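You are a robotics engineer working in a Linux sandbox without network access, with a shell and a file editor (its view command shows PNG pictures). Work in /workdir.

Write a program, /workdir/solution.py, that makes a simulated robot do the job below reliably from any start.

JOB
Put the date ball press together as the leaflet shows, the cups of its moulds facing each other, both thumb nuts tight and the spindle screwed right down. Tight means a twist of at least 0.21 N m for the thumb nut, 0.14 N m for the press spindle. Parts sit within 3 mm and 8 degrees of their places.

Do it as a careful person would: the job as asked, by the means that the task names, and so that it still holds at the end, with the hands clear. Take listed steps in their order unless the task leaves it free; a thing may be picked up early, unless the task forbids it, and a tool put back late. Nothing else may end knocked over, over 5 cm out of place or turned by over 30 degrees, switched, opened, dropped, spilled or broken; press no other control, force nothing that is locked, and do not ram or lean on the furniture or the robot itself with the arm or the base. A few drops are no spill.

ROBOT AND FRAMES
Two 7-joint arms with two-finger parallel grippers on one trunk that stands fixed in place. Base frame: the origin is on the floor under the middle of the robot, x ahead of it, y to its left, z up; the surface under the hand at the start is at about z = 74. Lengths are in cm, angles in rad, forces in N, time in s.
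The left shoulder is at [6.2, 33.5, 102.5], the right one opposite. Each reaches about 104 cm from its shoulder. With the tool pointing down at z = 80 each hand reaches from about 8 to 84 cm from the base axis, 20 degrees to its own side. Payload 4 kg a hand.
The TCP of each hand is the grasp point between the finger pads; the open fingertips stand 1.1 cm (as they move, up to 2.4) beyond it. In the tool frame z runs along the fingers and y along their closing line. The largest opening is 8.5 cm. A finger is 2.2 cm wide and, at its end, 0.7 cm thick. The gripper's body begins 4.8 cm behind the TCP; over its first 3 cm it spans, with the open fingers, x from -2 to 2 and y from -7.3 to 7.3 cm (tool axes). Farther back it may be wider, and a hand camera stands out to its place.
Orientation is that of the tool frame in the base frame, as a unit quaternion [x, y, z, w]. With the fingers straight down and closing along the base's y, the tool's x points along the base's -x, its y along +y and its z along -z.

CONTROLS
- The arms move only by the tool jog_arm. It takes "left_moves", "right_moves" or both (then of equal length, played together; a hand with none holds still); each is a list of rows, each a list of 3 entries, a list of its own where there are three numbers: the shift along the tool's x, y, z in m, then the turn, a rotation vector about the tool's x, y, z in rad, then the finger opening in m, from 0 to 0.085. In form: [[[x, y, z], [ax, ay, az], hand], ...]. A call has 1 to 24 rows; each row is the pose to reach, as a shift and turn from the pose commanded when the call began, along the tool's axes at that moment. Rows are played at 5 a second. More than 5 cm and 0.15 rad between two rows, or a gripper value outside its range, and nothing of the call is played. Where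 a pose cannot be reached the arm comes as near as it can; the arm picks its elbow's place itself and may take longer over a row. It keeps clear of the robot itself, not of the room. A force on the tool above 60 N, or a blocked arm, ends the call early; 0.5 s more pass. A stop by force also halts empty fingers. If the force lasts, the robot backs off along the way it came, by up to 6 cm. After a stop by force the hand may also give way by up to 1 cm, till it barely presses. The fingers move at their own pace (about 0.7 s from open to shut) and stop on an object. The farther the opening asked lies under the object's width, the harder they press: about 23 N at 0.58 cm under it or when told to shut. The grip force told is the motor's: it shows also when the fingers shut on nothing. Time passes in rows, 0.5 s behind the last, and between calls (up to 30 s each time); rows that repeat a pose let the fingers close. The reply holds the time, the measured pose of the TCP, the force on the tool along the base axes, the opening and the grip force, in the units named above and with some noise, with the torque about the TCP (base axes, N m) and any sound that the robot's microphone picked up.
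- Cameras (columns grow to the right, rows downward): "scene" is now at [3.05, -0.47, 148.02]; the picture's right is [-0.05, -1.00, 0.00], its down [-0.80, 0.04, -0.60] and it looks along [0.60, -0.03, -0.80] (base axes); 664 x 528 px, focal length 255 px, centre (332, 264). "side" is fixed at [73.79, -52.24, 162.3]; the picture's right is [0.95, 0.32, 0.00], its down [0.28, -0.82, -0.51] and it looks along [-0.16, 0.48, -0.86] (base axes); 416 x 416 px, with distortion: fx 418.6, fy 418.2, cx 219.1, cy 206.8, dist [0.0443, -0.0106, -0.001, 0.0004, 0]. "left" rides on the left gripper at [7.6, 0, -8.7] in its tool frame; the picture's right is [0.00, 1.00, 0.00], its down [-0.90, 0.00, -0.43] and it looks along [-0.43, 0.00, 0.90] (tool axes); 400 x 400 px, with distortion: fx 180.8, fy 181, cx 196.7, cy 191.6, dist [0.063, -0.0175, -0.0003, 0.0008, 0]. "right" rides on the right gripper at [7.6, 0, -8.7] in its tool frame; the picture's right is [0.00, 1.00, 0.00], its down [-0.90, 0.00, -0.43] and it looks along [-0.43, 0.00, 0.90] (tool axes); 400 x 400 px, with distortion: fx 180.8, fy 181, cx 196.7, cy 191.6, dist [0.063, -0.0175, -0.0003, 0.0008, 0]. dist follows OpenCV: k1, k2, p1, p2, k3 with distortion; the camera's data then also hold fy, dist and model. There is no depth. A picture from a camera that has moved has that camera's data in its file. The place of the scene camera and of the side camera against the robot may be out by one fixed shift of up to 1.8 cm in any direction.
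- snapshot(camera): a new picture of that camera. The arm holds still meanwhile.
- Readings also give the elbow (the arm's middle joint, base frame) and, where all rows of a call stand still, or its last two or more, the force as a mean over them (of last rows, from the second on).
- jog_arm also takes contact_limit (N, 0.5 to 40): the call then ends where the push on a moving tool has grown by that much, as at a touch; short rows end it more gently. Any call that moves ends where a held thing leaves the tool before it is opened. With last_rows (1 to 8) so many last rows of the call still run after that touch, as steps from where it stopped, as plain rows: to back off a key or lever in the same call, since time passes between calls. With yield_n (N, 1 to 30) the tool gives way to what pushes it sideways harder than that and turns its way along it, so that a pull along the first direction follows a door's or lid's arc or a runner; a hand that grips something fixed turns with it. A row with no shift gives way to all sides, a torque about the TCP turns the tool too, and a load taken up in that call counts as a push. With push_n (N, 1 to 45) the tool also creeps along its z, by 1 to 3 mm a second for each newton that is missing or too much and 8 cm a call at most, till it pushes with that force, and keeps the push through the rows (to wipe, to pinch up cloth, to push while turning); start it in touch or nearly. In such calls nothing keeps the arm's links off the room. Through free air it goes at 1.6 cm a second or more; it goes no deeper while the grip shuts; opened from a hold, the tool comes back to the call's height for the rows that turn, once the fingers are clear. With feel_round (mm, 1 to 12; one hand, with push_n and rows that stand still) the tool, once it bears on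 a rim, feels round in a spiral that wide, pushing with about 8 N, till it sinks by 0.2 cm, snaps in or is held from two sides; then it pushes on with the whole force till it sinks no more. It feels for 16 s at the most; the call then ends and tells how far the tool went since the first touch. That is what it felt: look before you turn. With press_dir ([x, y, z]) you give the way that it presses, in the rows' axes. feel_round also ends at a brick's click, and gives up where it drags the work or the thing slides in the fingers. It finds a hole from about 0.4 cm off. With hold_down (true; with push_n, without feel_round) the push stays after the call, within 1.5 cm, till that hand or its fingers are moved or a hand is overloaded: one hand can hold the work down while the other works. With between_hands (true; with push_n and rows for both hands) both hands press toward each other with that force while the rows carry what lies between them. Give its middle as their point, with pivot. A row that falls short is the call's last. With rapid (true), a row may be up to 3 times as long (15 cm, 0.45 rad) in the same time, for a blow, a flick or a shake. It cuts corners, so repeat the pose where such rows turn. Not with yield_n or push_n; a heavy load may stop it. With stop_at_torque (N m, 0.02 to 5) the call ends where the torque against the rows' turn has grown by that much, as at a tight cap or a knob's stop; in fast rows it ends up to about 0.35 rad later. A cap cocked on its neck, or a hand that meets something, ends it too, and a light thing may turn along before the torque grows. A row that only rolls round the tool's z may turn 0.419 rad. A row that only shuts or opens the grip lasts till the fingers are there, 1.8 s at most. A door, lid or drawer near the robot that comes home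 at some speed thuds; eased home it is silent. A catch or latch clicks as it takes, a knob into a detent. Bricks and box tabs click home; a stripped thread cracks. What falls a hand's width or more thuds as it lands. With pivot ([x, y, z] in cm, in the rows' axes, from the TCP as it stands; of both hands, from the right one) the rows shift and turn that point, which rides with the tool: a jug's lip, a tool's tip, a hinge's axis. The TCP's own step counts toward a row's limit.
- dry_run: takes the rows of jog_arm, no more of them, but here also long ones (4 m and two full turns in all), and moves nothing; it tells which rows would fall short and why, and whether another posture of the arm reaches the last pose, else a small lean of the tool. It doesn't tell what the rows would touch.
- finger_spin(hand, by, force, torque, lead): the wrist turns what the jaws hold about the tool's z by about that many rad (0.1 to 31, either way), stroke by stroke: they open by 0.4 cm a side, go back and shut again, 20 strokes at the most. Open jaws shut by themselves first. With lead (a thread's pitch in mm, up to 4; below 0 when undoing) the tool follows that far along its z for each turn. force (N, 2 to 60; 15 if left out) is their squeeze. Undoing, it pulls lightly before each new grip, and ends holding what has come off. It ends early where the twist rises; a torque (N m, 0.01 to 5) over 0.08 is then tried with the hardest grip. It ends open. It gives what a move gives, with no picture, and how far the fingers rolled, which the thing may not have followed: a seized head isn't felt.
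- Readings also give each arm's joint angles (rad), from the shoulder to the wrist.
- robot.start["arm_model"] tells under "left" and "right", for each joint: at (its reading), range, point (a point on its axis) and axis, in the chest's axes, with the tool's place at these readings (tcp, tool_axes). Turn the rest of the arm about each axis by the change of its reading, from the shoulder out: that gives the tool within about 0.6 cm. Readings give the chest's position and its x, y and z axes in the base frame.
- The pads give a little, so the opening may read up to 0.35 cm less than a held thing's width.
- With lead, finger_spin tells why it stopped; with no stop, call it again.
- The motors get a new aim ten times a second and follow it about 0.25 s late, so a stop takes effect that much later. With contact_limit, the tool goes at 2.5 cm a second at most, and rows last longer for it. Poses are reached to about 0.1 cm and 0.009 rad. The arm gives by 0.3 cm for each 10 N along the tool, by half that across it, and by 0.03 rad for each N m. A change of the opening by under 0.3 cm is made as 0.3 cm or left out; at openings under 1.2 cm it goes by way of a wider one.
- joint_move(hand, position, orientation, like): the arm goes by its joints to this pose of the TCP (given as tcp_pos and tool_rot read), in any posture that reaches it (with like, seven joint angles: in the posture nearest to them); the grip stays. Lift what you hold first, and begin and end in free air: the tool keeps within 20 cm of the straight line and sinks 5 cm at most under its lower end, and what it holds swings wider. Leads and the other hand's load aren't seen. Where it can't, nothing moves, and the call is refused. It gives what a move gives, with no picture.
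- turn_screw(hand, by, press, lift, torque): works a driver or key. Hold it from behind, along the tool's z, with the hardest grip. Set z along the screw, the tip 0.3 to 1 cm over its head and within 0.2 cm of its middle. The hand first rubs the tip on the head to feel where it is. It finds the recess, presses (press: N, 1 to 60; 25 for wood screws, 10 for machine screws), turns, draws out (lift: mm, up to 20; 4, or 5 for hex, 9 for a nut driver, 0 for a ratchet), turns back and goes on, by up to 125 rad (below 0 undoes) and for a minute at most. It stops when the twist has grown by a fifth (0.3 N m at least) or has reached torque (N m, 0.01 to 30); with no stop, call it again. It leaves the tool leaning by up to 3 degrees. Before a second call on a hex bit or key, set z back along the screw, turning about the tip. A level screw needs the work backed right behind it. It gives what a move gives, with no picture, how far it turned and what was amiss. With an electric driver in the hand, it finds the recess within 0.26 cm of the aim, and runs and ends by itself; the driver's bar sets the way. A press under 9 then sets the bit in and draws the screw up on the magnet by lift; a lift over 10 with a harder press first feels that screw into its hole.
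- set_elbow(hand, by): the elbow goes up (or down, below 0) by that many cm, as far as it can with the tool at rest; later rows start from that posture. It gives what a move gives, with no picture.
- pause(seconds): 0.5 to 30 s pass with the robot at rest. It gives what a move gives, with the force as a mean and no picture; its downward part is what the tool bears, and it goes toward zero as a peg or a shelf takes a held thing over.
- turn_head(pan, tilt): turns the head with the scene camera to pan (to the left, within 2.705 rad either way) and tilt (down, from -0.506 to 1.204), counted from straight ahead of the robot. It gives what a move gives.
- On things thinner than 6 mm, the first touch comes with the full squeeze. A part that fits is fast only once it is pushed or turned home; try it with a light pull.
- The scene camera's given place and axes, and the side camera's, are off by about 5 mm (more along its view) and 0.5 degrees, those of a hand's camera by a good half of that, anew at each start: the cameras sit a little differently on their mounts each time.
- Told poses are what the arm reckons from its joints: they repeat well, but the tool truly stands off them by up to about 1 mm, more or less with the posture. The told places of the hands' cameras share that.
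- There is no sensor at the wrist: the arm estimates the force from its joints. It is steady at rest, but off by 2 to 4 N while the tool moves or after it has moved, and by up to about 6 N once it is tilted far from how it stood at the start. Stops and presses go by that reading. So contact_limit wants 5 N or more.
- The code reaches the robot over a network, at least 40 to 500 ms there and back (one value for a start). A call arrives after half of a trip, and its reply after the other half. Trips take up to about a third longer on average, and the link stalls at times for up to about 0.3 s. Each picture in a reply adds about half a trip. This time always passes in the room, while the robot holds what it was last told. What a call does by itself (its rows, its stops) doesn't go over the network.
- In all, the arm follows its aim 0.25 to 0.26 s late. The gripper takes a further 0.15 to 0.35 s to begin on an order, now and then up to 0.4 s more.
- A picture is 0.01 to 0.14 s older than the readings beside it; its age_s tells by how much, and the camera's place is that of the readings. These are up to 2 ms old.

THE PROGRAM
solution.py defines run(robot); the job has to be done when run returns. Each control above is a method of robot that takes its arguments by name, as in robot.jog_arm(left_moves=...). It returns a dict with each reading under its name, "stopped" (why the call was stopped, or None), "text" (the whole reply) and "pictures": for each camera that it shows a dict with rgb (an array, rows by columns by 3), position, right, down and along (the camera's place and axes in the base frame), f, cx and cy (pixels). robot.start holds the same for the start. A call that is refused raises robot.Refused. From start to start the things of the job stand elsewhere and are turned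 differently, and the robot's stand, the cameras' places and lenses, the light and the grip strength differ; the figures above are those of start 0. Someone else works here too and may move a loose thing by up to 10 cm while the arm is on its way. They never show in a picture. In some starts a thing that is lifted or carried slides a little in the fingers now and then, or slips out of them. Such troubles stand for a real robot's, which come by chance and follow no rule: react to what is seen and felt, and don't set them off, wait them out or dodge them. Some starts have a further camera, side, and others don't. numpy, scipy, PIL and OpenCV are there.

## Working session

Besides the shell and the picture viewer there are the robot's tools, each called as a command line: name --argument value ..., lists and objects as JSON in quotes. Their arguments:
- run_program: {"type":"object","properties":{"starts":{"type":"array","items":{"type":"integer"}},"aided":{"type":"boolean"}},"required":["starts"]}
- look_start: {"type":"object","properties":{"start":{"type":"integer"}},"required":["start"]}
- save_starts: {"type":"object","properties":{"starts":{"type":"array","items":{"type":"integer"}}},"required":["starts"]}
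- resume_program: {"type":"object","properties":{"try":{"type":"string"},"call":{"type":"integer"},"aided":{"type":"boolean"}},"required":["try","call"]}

Start 0 reads:
time: 0.0
left_tcp_pos: [45.26, 8.05, 105.75]
left_tool_rot: [0.0, 1.0, 0.0, 0.0]
left_ft_force: [0.0, 0.0, 0.0]
left_moment: [0.0, 0.0, 0.0]
left_finger_gap: 8.51
left_gripper_force: 0.0
left_joint angles: [0.323, 0.405, -0.372, 1.342, 0.145, 1.422, 2.452]
left_elbow: [21.7, 28.39, 141.3]
right_tcp_pos: [44.14, -31.69, 108.4]
right_tool_rot: [-0.001, 1.0, -0.001, -0.001]
right_ft_force: [0.0, 0.0, 0.0]
right_moment: [0.0, 0.0, 0.0]
right_finger_gap: 8.51
right_gripper_force: 0.1
right_joint angles: [-0.88, 0.565, -1.532, 1.522, 0.565, 1.593, 2.51]
right_elbow: [19.21, -50.7, 138.29]
chest position: [0.0, 0.0, 102.5]
chest axes: [[1.0, 0.0004, 0.0], [-0.0004, 1.0, 0.0], [0.0, 0.0, 1.0]]
head pan, tilt: [-0.054, 0.932]
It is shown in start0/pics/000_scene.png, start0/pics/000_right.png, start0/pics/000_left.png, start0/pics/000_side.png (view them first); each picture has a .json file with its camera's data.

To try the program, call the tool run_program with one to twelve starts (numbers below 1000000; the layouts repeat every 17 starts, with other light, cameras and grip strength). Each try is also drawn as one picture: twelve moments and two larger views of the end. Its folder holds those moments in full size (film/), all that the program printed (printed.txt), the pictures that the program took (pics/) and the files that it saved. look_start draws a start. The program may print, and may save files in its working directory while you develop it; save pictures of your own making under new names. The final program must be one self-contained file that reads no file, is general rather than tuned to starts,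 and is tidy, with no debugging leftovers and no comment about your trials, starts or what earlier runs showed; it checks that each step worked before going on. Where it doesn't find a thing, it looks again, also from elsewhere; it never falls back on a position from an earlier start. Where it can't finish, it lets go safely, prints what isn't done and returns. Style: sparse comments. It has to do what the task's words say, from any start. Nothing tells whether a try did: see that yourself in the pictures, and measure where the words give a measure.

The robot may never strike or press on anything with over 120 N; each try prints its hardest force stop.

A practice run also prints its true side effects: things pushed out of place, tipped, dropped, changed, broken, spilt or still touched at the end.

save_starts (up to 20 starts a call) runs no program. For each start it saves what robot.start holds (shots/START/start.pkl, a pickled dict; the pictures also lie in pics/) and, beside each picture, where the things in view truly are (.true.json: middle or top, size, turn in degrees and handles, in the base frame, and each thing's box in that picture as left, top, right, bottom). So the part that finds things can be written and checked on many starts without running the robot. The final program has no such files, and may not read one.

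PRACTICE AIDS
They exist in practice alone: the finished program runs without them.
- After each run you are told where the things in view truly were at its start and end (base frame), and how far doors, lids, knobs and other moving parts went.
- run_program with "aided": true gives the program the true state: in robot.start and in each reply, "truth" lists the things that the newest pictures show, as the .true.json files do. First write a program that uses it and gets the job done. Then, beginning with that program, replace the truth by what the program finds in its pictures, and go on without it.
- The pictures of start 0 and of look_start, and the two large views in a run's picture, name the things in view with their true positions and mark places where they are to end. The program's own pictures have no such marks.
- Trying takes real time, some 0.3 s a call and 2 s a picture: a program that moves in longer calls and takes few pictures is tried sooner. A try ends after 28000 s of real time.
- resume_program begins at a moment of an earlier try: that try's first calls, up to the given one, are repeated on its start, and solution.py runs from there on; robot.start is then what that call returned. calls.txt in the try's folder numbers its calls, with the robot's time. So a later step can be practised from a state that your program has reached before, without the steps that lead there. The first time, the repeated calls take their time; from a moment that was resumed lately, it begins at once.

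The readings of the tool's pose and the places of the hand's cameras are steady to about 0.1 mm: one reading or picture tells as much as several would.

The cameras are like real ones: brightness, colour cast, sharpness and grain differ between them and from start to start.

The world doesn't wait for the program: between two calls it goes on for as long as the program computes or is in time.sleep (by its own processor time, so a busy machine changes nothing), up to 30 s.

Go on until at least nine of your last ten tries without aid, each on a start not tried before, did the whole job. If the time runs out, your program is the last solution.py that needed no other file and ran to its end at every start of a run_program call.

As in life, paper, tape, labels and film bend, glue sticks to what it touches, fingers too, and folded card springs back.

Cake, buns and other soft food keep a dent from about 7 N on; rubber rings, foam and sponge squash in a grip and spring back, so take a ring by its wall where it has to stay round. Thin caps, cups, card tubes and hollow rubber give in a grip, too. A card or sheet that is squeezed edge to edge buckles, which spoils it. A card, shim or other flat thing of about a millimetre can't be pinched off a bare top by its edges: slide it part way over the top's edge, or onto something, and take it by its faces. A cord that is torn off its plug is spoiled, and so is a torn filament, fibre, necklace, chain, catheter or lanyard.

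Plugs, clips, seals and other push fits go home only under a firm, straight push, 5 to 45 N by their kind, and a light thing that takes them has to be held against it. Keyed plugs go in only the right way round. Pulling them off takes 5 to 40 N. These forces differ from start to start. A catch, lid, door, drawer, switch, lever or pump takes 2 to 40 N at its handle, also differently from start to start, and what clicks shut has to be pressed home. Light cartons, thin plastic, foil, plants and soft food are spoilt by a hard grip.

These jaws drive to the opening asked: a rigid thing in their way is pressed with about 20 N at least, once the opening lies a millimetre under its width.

```bash
cd /workdir; ls -laR . | head -50; cat start0/pics/*.json; nproc; free -g; python3 -c "import cv2, scipy, numpy; print(cv2.__version__, scipy.__version__, numpy.__version__)"
```

```text
.:
total 16
drwxr-xr-x  4 agent agent 4096 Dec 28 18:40 .
drwxr-xr-x 22 root  root  4096 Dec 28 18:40 ..
drwxr-xr-x  2 agent agent 4096 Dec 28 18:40 pics
drwxr-xr-x  3 agent agent 4096 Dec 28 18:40 start0

./pics:
total 8
drwxr-xr-x 2 agent agent 4096 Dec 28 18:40 .
drwxr-xr-x 4 agent agent 4096 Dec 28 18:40 ..

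./start0:
total 12
drwxr-xr-x 3 agent agent 4096 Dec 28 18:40 .
drwxr-xr-x 4 agent agent 4096 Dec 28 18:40 ..
drwxr-xr-x 2 agent agent 4096 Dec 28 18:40 pics

./start0/pics:
total 1168
drwxr-xr-x 2 agent agent   4096 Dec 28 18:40 .
drwxr-xr-x 3 agent agent   4096 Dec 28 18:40 ..
-rw-r--r-- 1 agent agent    267 Jan  1  1970 000_left.json
-rw-r--r-- 1 agent agent 193975 Jan  1  1970 000_left.png
-rw-r--r-- 1 agent agent    271 Jan  1  1970 000_right.json
-rw-r--r-- 1 agent agent 205958 Jan  1  1970 000_right.png
-rw-r--r-- 1 agent agent    196 Jan  1  1970 000_scene.json
-rw-r--r-- 1 agent agent 514011 Jan  1  1970 000_scene.png
-rw-r--r-- 1 agent agent    273 Jan  1  1970 000_side.json
-rw-r--r-- 1 agent agent 248695 Jan  1  1970 000_side.png
{"position": [37.58, 8.09, 114.39], "right": [-0.0016, 1.0, -0.0007], "down": [0.9023, 0.0018, 0.431], "along": [0.431, -0.0, -0.9023], "f": 180.8, "cx": 196.7, "cy": 191.6, "fy": 181.0, "dist": [0.063, -0.0175, -0.0003, 0.0008, 0], "model": "radial", "age_s": 0.049}{"position": [36.53, -31.61, 117.03], "right": [-0.0021, 1.0, -0.0015], "down": [0.903, 0.0025, 0.4297], "along": [0.4297, -0.0004, -0.903], "f": 180.8, "cx": 196.7, "cy": 191.6, "fy": 181.0, "dist": [0.063, -0.0175, -0.0003, 0.0008, 0], "model": "radial", "age_s": 0.03}{"position": [3.05, -0.47, 148.02], "right": [-0.0541, -0.9985, 0.0], "down": [-0.8015, 0.0434, -0.5964], "along": [0.5956, -0.0323, -0.8027], "f": 255.4, "cx": 332.0, "cy": 264.0, "age_s": 0.048}{"position": [73.79, -52.24, 162.3], "right": [0.9459, 0.3246, 0.0], "down": [0.2797, -0.8151, -0.5072], "along": [-0.1646, 0.4798, -0.8618], "f": 418.6, "cx": 219.1, "cy": 206.8, "fy": 418.2, "dist": [0.0443, -0.0106, -0.001, 0.0004, 0], "model": "radial", "age_s": 0.064}2
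               total        used        free      shared  buff/cache   available
Mem:               3           0           3           0           0           3
Swap:              0           0           0
4.12.0 1.16.1 2.3.5
```

View /workdir/start0/pics/000_scene.png

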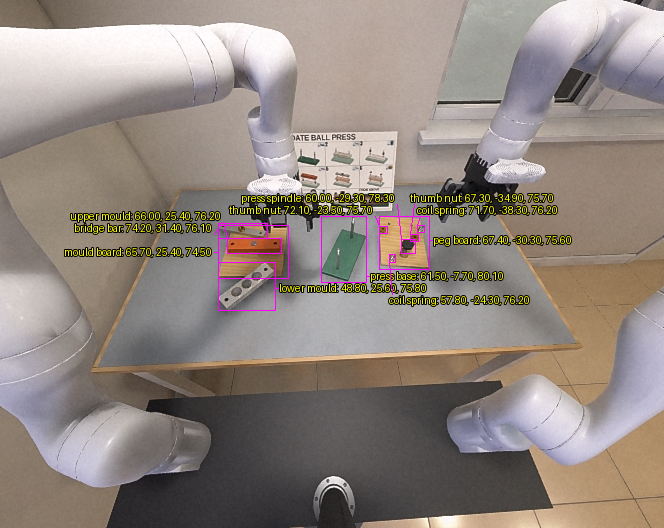

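View /workdir/start0/pics/000_right.png

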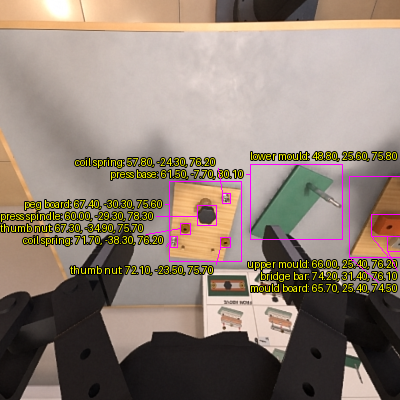

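View /workdir/start0/pics/000_left.png

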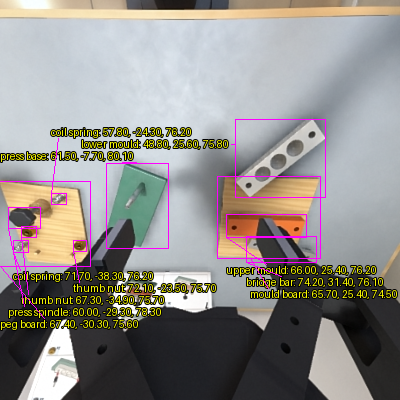

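View /workdir/start0/pics/000_side.png

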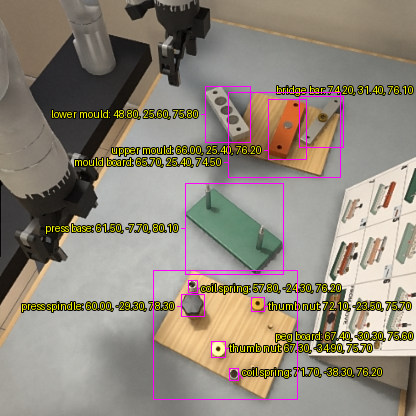

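save_starts --starts '[0,1,2,3,4,5,6,7,8,9,10,11,12,13,14,15,16]'

```text
shots/0: start.pkl, pics/000_scene.true.json, pics/000_right.true.json, pics/000_left.true.json, pics/000_side.true.json
shots/1: start.pkl, pics/000_scene.true.json, pics/000_right.true.json, pics/000_left.true.json, pics/000_side.true.json
shots/2: start.pkl, pics/000_scene.true.json, pics/000_right.true.json, pics/000_left.true.json, pics/000_side.true.json
shots/3: start.pkl, pics/000_scene.true.json, pics/000_right.true.json, pics/000_left.true.json, pics/000_side.true.json
shots/4: start.pkl, pics/000_scene.true.json, pics/000_right.true.json, pics/000_left.true.json, pics/000_side.true.json
shots/5: start.pkl, pics/000_scene.true.json, pics/000_right.true.json, pics/000_left.true.json, pics/000_side.true.json
shots/6: start.pkl, pics/000_scene.true.json, pics/000_right.true.json, pics/000_left.true.json, pics/000_side.true.json
shots/7: start.pkl, pics/000_scene.true.json, pics/000_right.true.json, pics/000_left.true.json, pics/000_side.true.json
shots/8: start.pkl, pics/000_scene.true.json, pics/000_right.true.json, pics/000_left.true.json, pics/000_side.true.json
shots/9: start.pkl, pics/000_scene.true.json, pics/000_right.true.json, pics/000_left.true.json, pics/000_side.true.json
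shots/10: start.pkl, pics/000_scene.true.json, pics/000_right.true.json, pics/000_left.true.json, pics/000_side.true.json
shots/11: start.pkl, pics/000_scene.true.json, pics/000_right.true.json, pics/000_left.true.json, pics/000_side.true.json
shots/12: start.pkl, pics/000_scene.true.json, pics/000_right.true.json, pics/000_left.true.json, pics/000_side.true.json
shots/13: start.pkl, pics/000_scene.true.json, pics/000_right.true.json, pics/000_left.true.json, pics/000_side.true.json
shots/14: start.pkl, pics/000_scene.true.json, pics/000_right.true.json, pics/000_left.true.json, pics/000_side.true.json
shots/15: start.pkl, pics/000_scene.true.json, pics/000_right.true.json, pics/000_left.true.json, pics/000_side.true.json
shots/16: start.pkl, pics/000_scene.true.json, pics/000_right.true.json, pics/000_left.true.json, pics/000_side.true.json
```

```bash
cd /workdir; ls shots/0/pics; cat shots/0/pics/000_scene.true.json; echo; python3 -c "
import pickle
d=pickle.load(open('shots/0/start.pkl','rb'))
for k,v in d.items():
    if k=='pictures':
        for c,p in v.items(): print(c,{a:(b if a!='rgb' else b.shape) for a,b in p.items()})
    else: print(repr(k),repr(v))
"
```

```text
000_left.json
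000_left.png
000_left.true.json
000_right.json
000_right.png
000_right.true.json
000_scene.json
000_scene.png
000_scene.true.json
000_side.json
000_side.png
000_side.true.json
{"time_s": 0.0, "things": [{"name": "press base", "centre": [61.5, -7.7, 80.1], "size": [22.0, 10.0, 12.3], "yaw": 156.0, "tilt": 0, "foot_top_z": [74.0, 86.3], "box": [321, 216, 366, 282]}, {"name": "lower mould", "centre": [48.8, 25.6, 75.8], "size": [18.8, 5.0, 2.2], "yaw": -47.0, "tilt": 5, "foot_top_z": [74.0, 77.5], "box": [218, 262, 275, 310]}, {"name": "upper mould", "centre": [66.0, 25.4, 76.2], "size": [18.8, 5.0, 2.5], "yaw": -92.0, "tilt": 0, "foot_top_z": [75.0, 77.5], "box": [227, 238, 281, 253]}, {"name": "bridge bar", "centre": [74.2, 31.4, 76.1], "size": [18.8, 3.0, 2.2], "yaw": -106.0, "tilt": 0, "foot_top_z": [75.0, 77.2], "box": [218, 223, 267, 238]}, {"name": "coil spring", "centre": [57.8, -24.3, 76.2], "size": [1.9, 1.8, 2.4], "yaw": -5.0, "tilt": 0, "foot_top_z": [75.0, 77.4], "box": [389, 254, 395, 262]}, {"name": "coil spring", "centre": [71.7, -38.3, 76.2], "size": [1.9, 1.8, 2.4], "yaw": -29.0, "tilt": 0, "foot_top_z": [75.0, 77.4], "box": [417, 225, 424, 232]}, {"name": "thumb nut", "centre": [72.1, -23.5, 75.7], "size": [2.8, 2.8, 1.5], "yaw": -24.0, "tilt": 0, "foot_top_z": [75.0, 76.5], "box": [379, 226, 387, 233]}, {"name": "thumb nut", "centre": [67.3, -34.9, 75.7], "size": [2.8, 2.8, 1.5], "yaw": 83.0, "tilt": 0, "foot_top_z": [75.0, 76.5], "box": [410, 234, 418, 241]}, {"name": "press spindle", "centre": [60.0, -29.3, 78.3], "size": [4.6, 4.6, 6.6], "yaw": 83.0, "tilt": 0, "foot_top_z": [75.0, 81.6], "box": [401, 239, 415, 253]}, {"name": "peg board", "centre": [67.4, -30.3, 75.6], "size": [17.0, 25.0, 3.2], "yaw": -97.0, "tilt": 0, "foot_top_z": [74.0, 77.2], "box":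 [379, 216, 429, 269]}, {"name": "mould board", "centre": [65.7, 25.4, 74.5], "size": [22.0, 25.0, 1.0], "yaw": -92.0, "tilt": 0, "foot_top_z": [74.0, 75.0], "box": [218, 225, 288, 278]}]}
'stopped' None
'text' 'time: 0.0\nleft_tcp_pos: [45.26, 8.05, 105.75]\nleft_tool_rot: [0.0, 1.0, 0.0, 0.0]\nleft_ft_force: [0.0, 0.0, 0.0]\nleft_moment: [0.0, 0.0, 0.0]\nleft_finger_gap: 8.51\nleft_gripper_force: 0.0\nleft_joint angles: [0.323, 0.405, -0.372, 1.342, 0.145, 1.422, 2.452]\nleft_elbow: [21.7, 28.39, 141.3]\nright_tcp_pos: [44.14, -31.69, 108.4]\nright_tool_rot: [-0.001, 1.0, -0.001, -0.001]\nright_ft_force: [0.0, 0.0, 0.0]\nright_moment: [0.0, 0.0, 0.0]\nright_finger_gap: 8.51\nright_gripper_force: 0.1\nright_joint angles: [-0.88, 0.565, -1.532, 1.522, 0.565, 1.593, 2.51]\nright_elbow: [19.21, -50.7, 138.29]\nchest position: [0.0, 0.0, 102.5]\nchest axes: [[1.0, 0.0004, 0.0], [-0.0004, 1.0, 0.0], [0.0, 0.0, 1.0]]\nhead pan, tilt: [-0.054, 0.932]'
'time' 0.0
'left_tcp_pos' [45.26, 8.05, 105.75]
'left_tool_rot' [0.0, 1.0, 0.0, 0.0]
'left_ft_force' [0.0, 0.0, 0.0]
'left_moment' [0.0, 0.0, 0.0]
'left_finger_gap' 8.51
'left_gripper_force' 0.0
'left_joint angles' [0.323, 0.405, -0.372, 1.342, 0.145, 1.422, 2.452]
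'left_elbow' [21.7, 28.39, 141.3]
'right_tcp_pos' [44.14, -31.69, 108.4]
'right_tool_rot' [-0.001, 1.0, -0.001, -0.001]
'right_ft_force' [0.0, 0.0, 0.0]
'right_moment' [0.0, 0.0, 0.0]
'right_finger_gap' 8.51
'right_gripper_force' 0.1
'right_joint angles' [-0.88, 0.565, -1.532, 1.522, 0.565, 1.593, 2.51]
'right_elbow' [19.21, -50.7, 138.29]
'chest position' [0.0, 0.0, 102.5]
'chest axes' [[1.0, 0.0004, 0.0], [-0.0004, 1.0, 0.0], [0.0, 0.0, 1.0]]
'head pan, tilt' [-0.054, 0.932]
scene {'position': array([  3.05,  -0.47, 148.02]), 'right': array([-0.0541, -0.9985,  0.    ]), 'down': array([-0.8015,  0.0434, -0.5964]), 'along': array([ 0.5956, -0.0323, -0.8027]), 'f': 255.4, 'cx': 332.0, 'cy': 264.0, 'age_s': 0.048, 'rgb': (528, 664, 3)}
right {'position': array([ 36.53, -31.61, 117.03]), 'right': array([-0.0021,  1.    , -0.0015]), 'down': array([0.903 , 0.0025, 0.4297]), 'along': array([ 4.297e-01, -4.000e-04, -9.030e-01]), 'f': 180.8, 'cx': 196.7, 'cy': 191.6, 'fy': 181.0, 'dist': array([ 0.063 , -0.0175, -0.0003,  0.0008,  0.    ]), 'model': 'radial', 'age_s': 0.03, 'rgb': (400, 400, 3)}
left {'position': array([ 37.58,   8.09, 114.39]), 'right': array([-1.6e-03,  1.0e+00, -7.0e-04]), 'down': array([0.9023, 0.0018, 0.431 ]), 'along': array([ 0.431 , -0.    , -0.9023]), 'f': 180.8, 'cx': 196.7, 'cy': 191.6, 'fy': 181.0, 'dist': array([ 0.063 , -0.0175, -0.0003,  0.0008,  0.    ]), 'model': 'radial', 'age_s': 0.049, 'rgb': (400, 400, 3)}
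side {'position': array([ 73.79, -52.24, 162.3 ]), 'right': array([0.9459, 0.3246, 0.    ]), 'down': array([ 0.2797, -0.8151, -0.5072]), 'along': array([-0.1646,  0.4798, -0.8618]), 'f': 418.6, 'cx': 219.1, 'cy': 206.8, 'fy': 418.2, 'dist': array([ 0.0443, -0.0106, -0.001 ,  0.0004,  0.    ]), 'model': 'radial', 'age_s': 0.064, 'rgb': (416, 416, 3)}
'arm_model' {'left': {'at': [0.32323, 0.40439, -0.37176, 1.34146, 0.14451, 1.42157, 2.45254], 'range': [[-3.05433, 3.05433], [-2.19911, 2.19911], [-3.05433, 3.05433], [0.03491, 2.53073], [-3.05433, 3.05433], [-2.04204, 2.04204], [-3.05433, 3.05433]], 'point': [[6.0, 33.0, -12.84], [6.17, 33.51, 0.0], [14.22, 31.48, 19.34], [21.68, 28.36, 38.77], [37.2, 14.76, 35.78], [45.28, 8.09, 34.21], [45.27, 8.06, 17.47]], 'axis': [[0.0, 0.0, -1.0], [0.3176, 0.9482, 0.0], [0.3731, -0.125, 0.9193], [0.6125, 0.7774, -0.1429], [0.7634, -0.6287, -0.148], [0.6357, 0.772, -0.0005], [0.0001, -0.0008, -1.0]], 'slides': [False, False, False, False, False, False, False], 'tcp': [45.27, 8.05, 3.26], 'tool_axes': [[-1.0, -0.0003, -0.0001], [-0.0003, 1.0, -0.0008], [0.0001, -0.0008, -1.0]]}, 'right': {'at': [-0.87965, 0.56549, -1.53222, 1.52228, 0.56566, 1.59279, 2.50996], 'range': [[-3.05433, 3.05433], [-2.19911, 2.19911], [-3.05433, 3.05433], [0.03491, 2.53073], [-3.05433, 3.05433], [-2.04204, 2.04204], [-3.05433, 3.05433]], 'point': [[6.0, -33.0, -12.84], [5.59, -33.34, 0.0], [12.28, -42.44, 17.76], [19.14, -50.69, 35.87], [35.63, -37.94, 36.63], [44.16, -31.67, 36.85], [44.13, -31.68, 20.1]], 'axis': [[0.0, 0.0, 1.0], [0.7705, 0.6374, 0.0], [-0.3416, 0.4129, -0.8443], [-0.508, 0.6746, 0.5355], [-0.8063, -0.5911, -0.0203], [-0.5912, 0.8065, -0.0005], [0.001, 0.0014, 1.0]], 'slides': [False, False, False, False, False, False, False], 'tcp': [44.12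, -31.69, 5.9], 'tool_axes': [[-1.0, -0.001, 0.001], [-0.001, 1.0, -0.0014], [-0.001, -0.0014, -1.0]]}}
```

```bash
cd /workdir; mkdir -p tmp; python3 -c "
from PIL import Image
W=Image.new('RGB',(4*480,5*300))
for i in range(17):
    im=Image.open(f'shots/{i}/pics/000_scene.png').crop((172,110,492,310)).resize((480,300),Image.LANCZOS)
    W.paste(im,((i%4)*480,(i//4)*300))
W.save('tmp/m.png')
"
```

```text
(no output)
```

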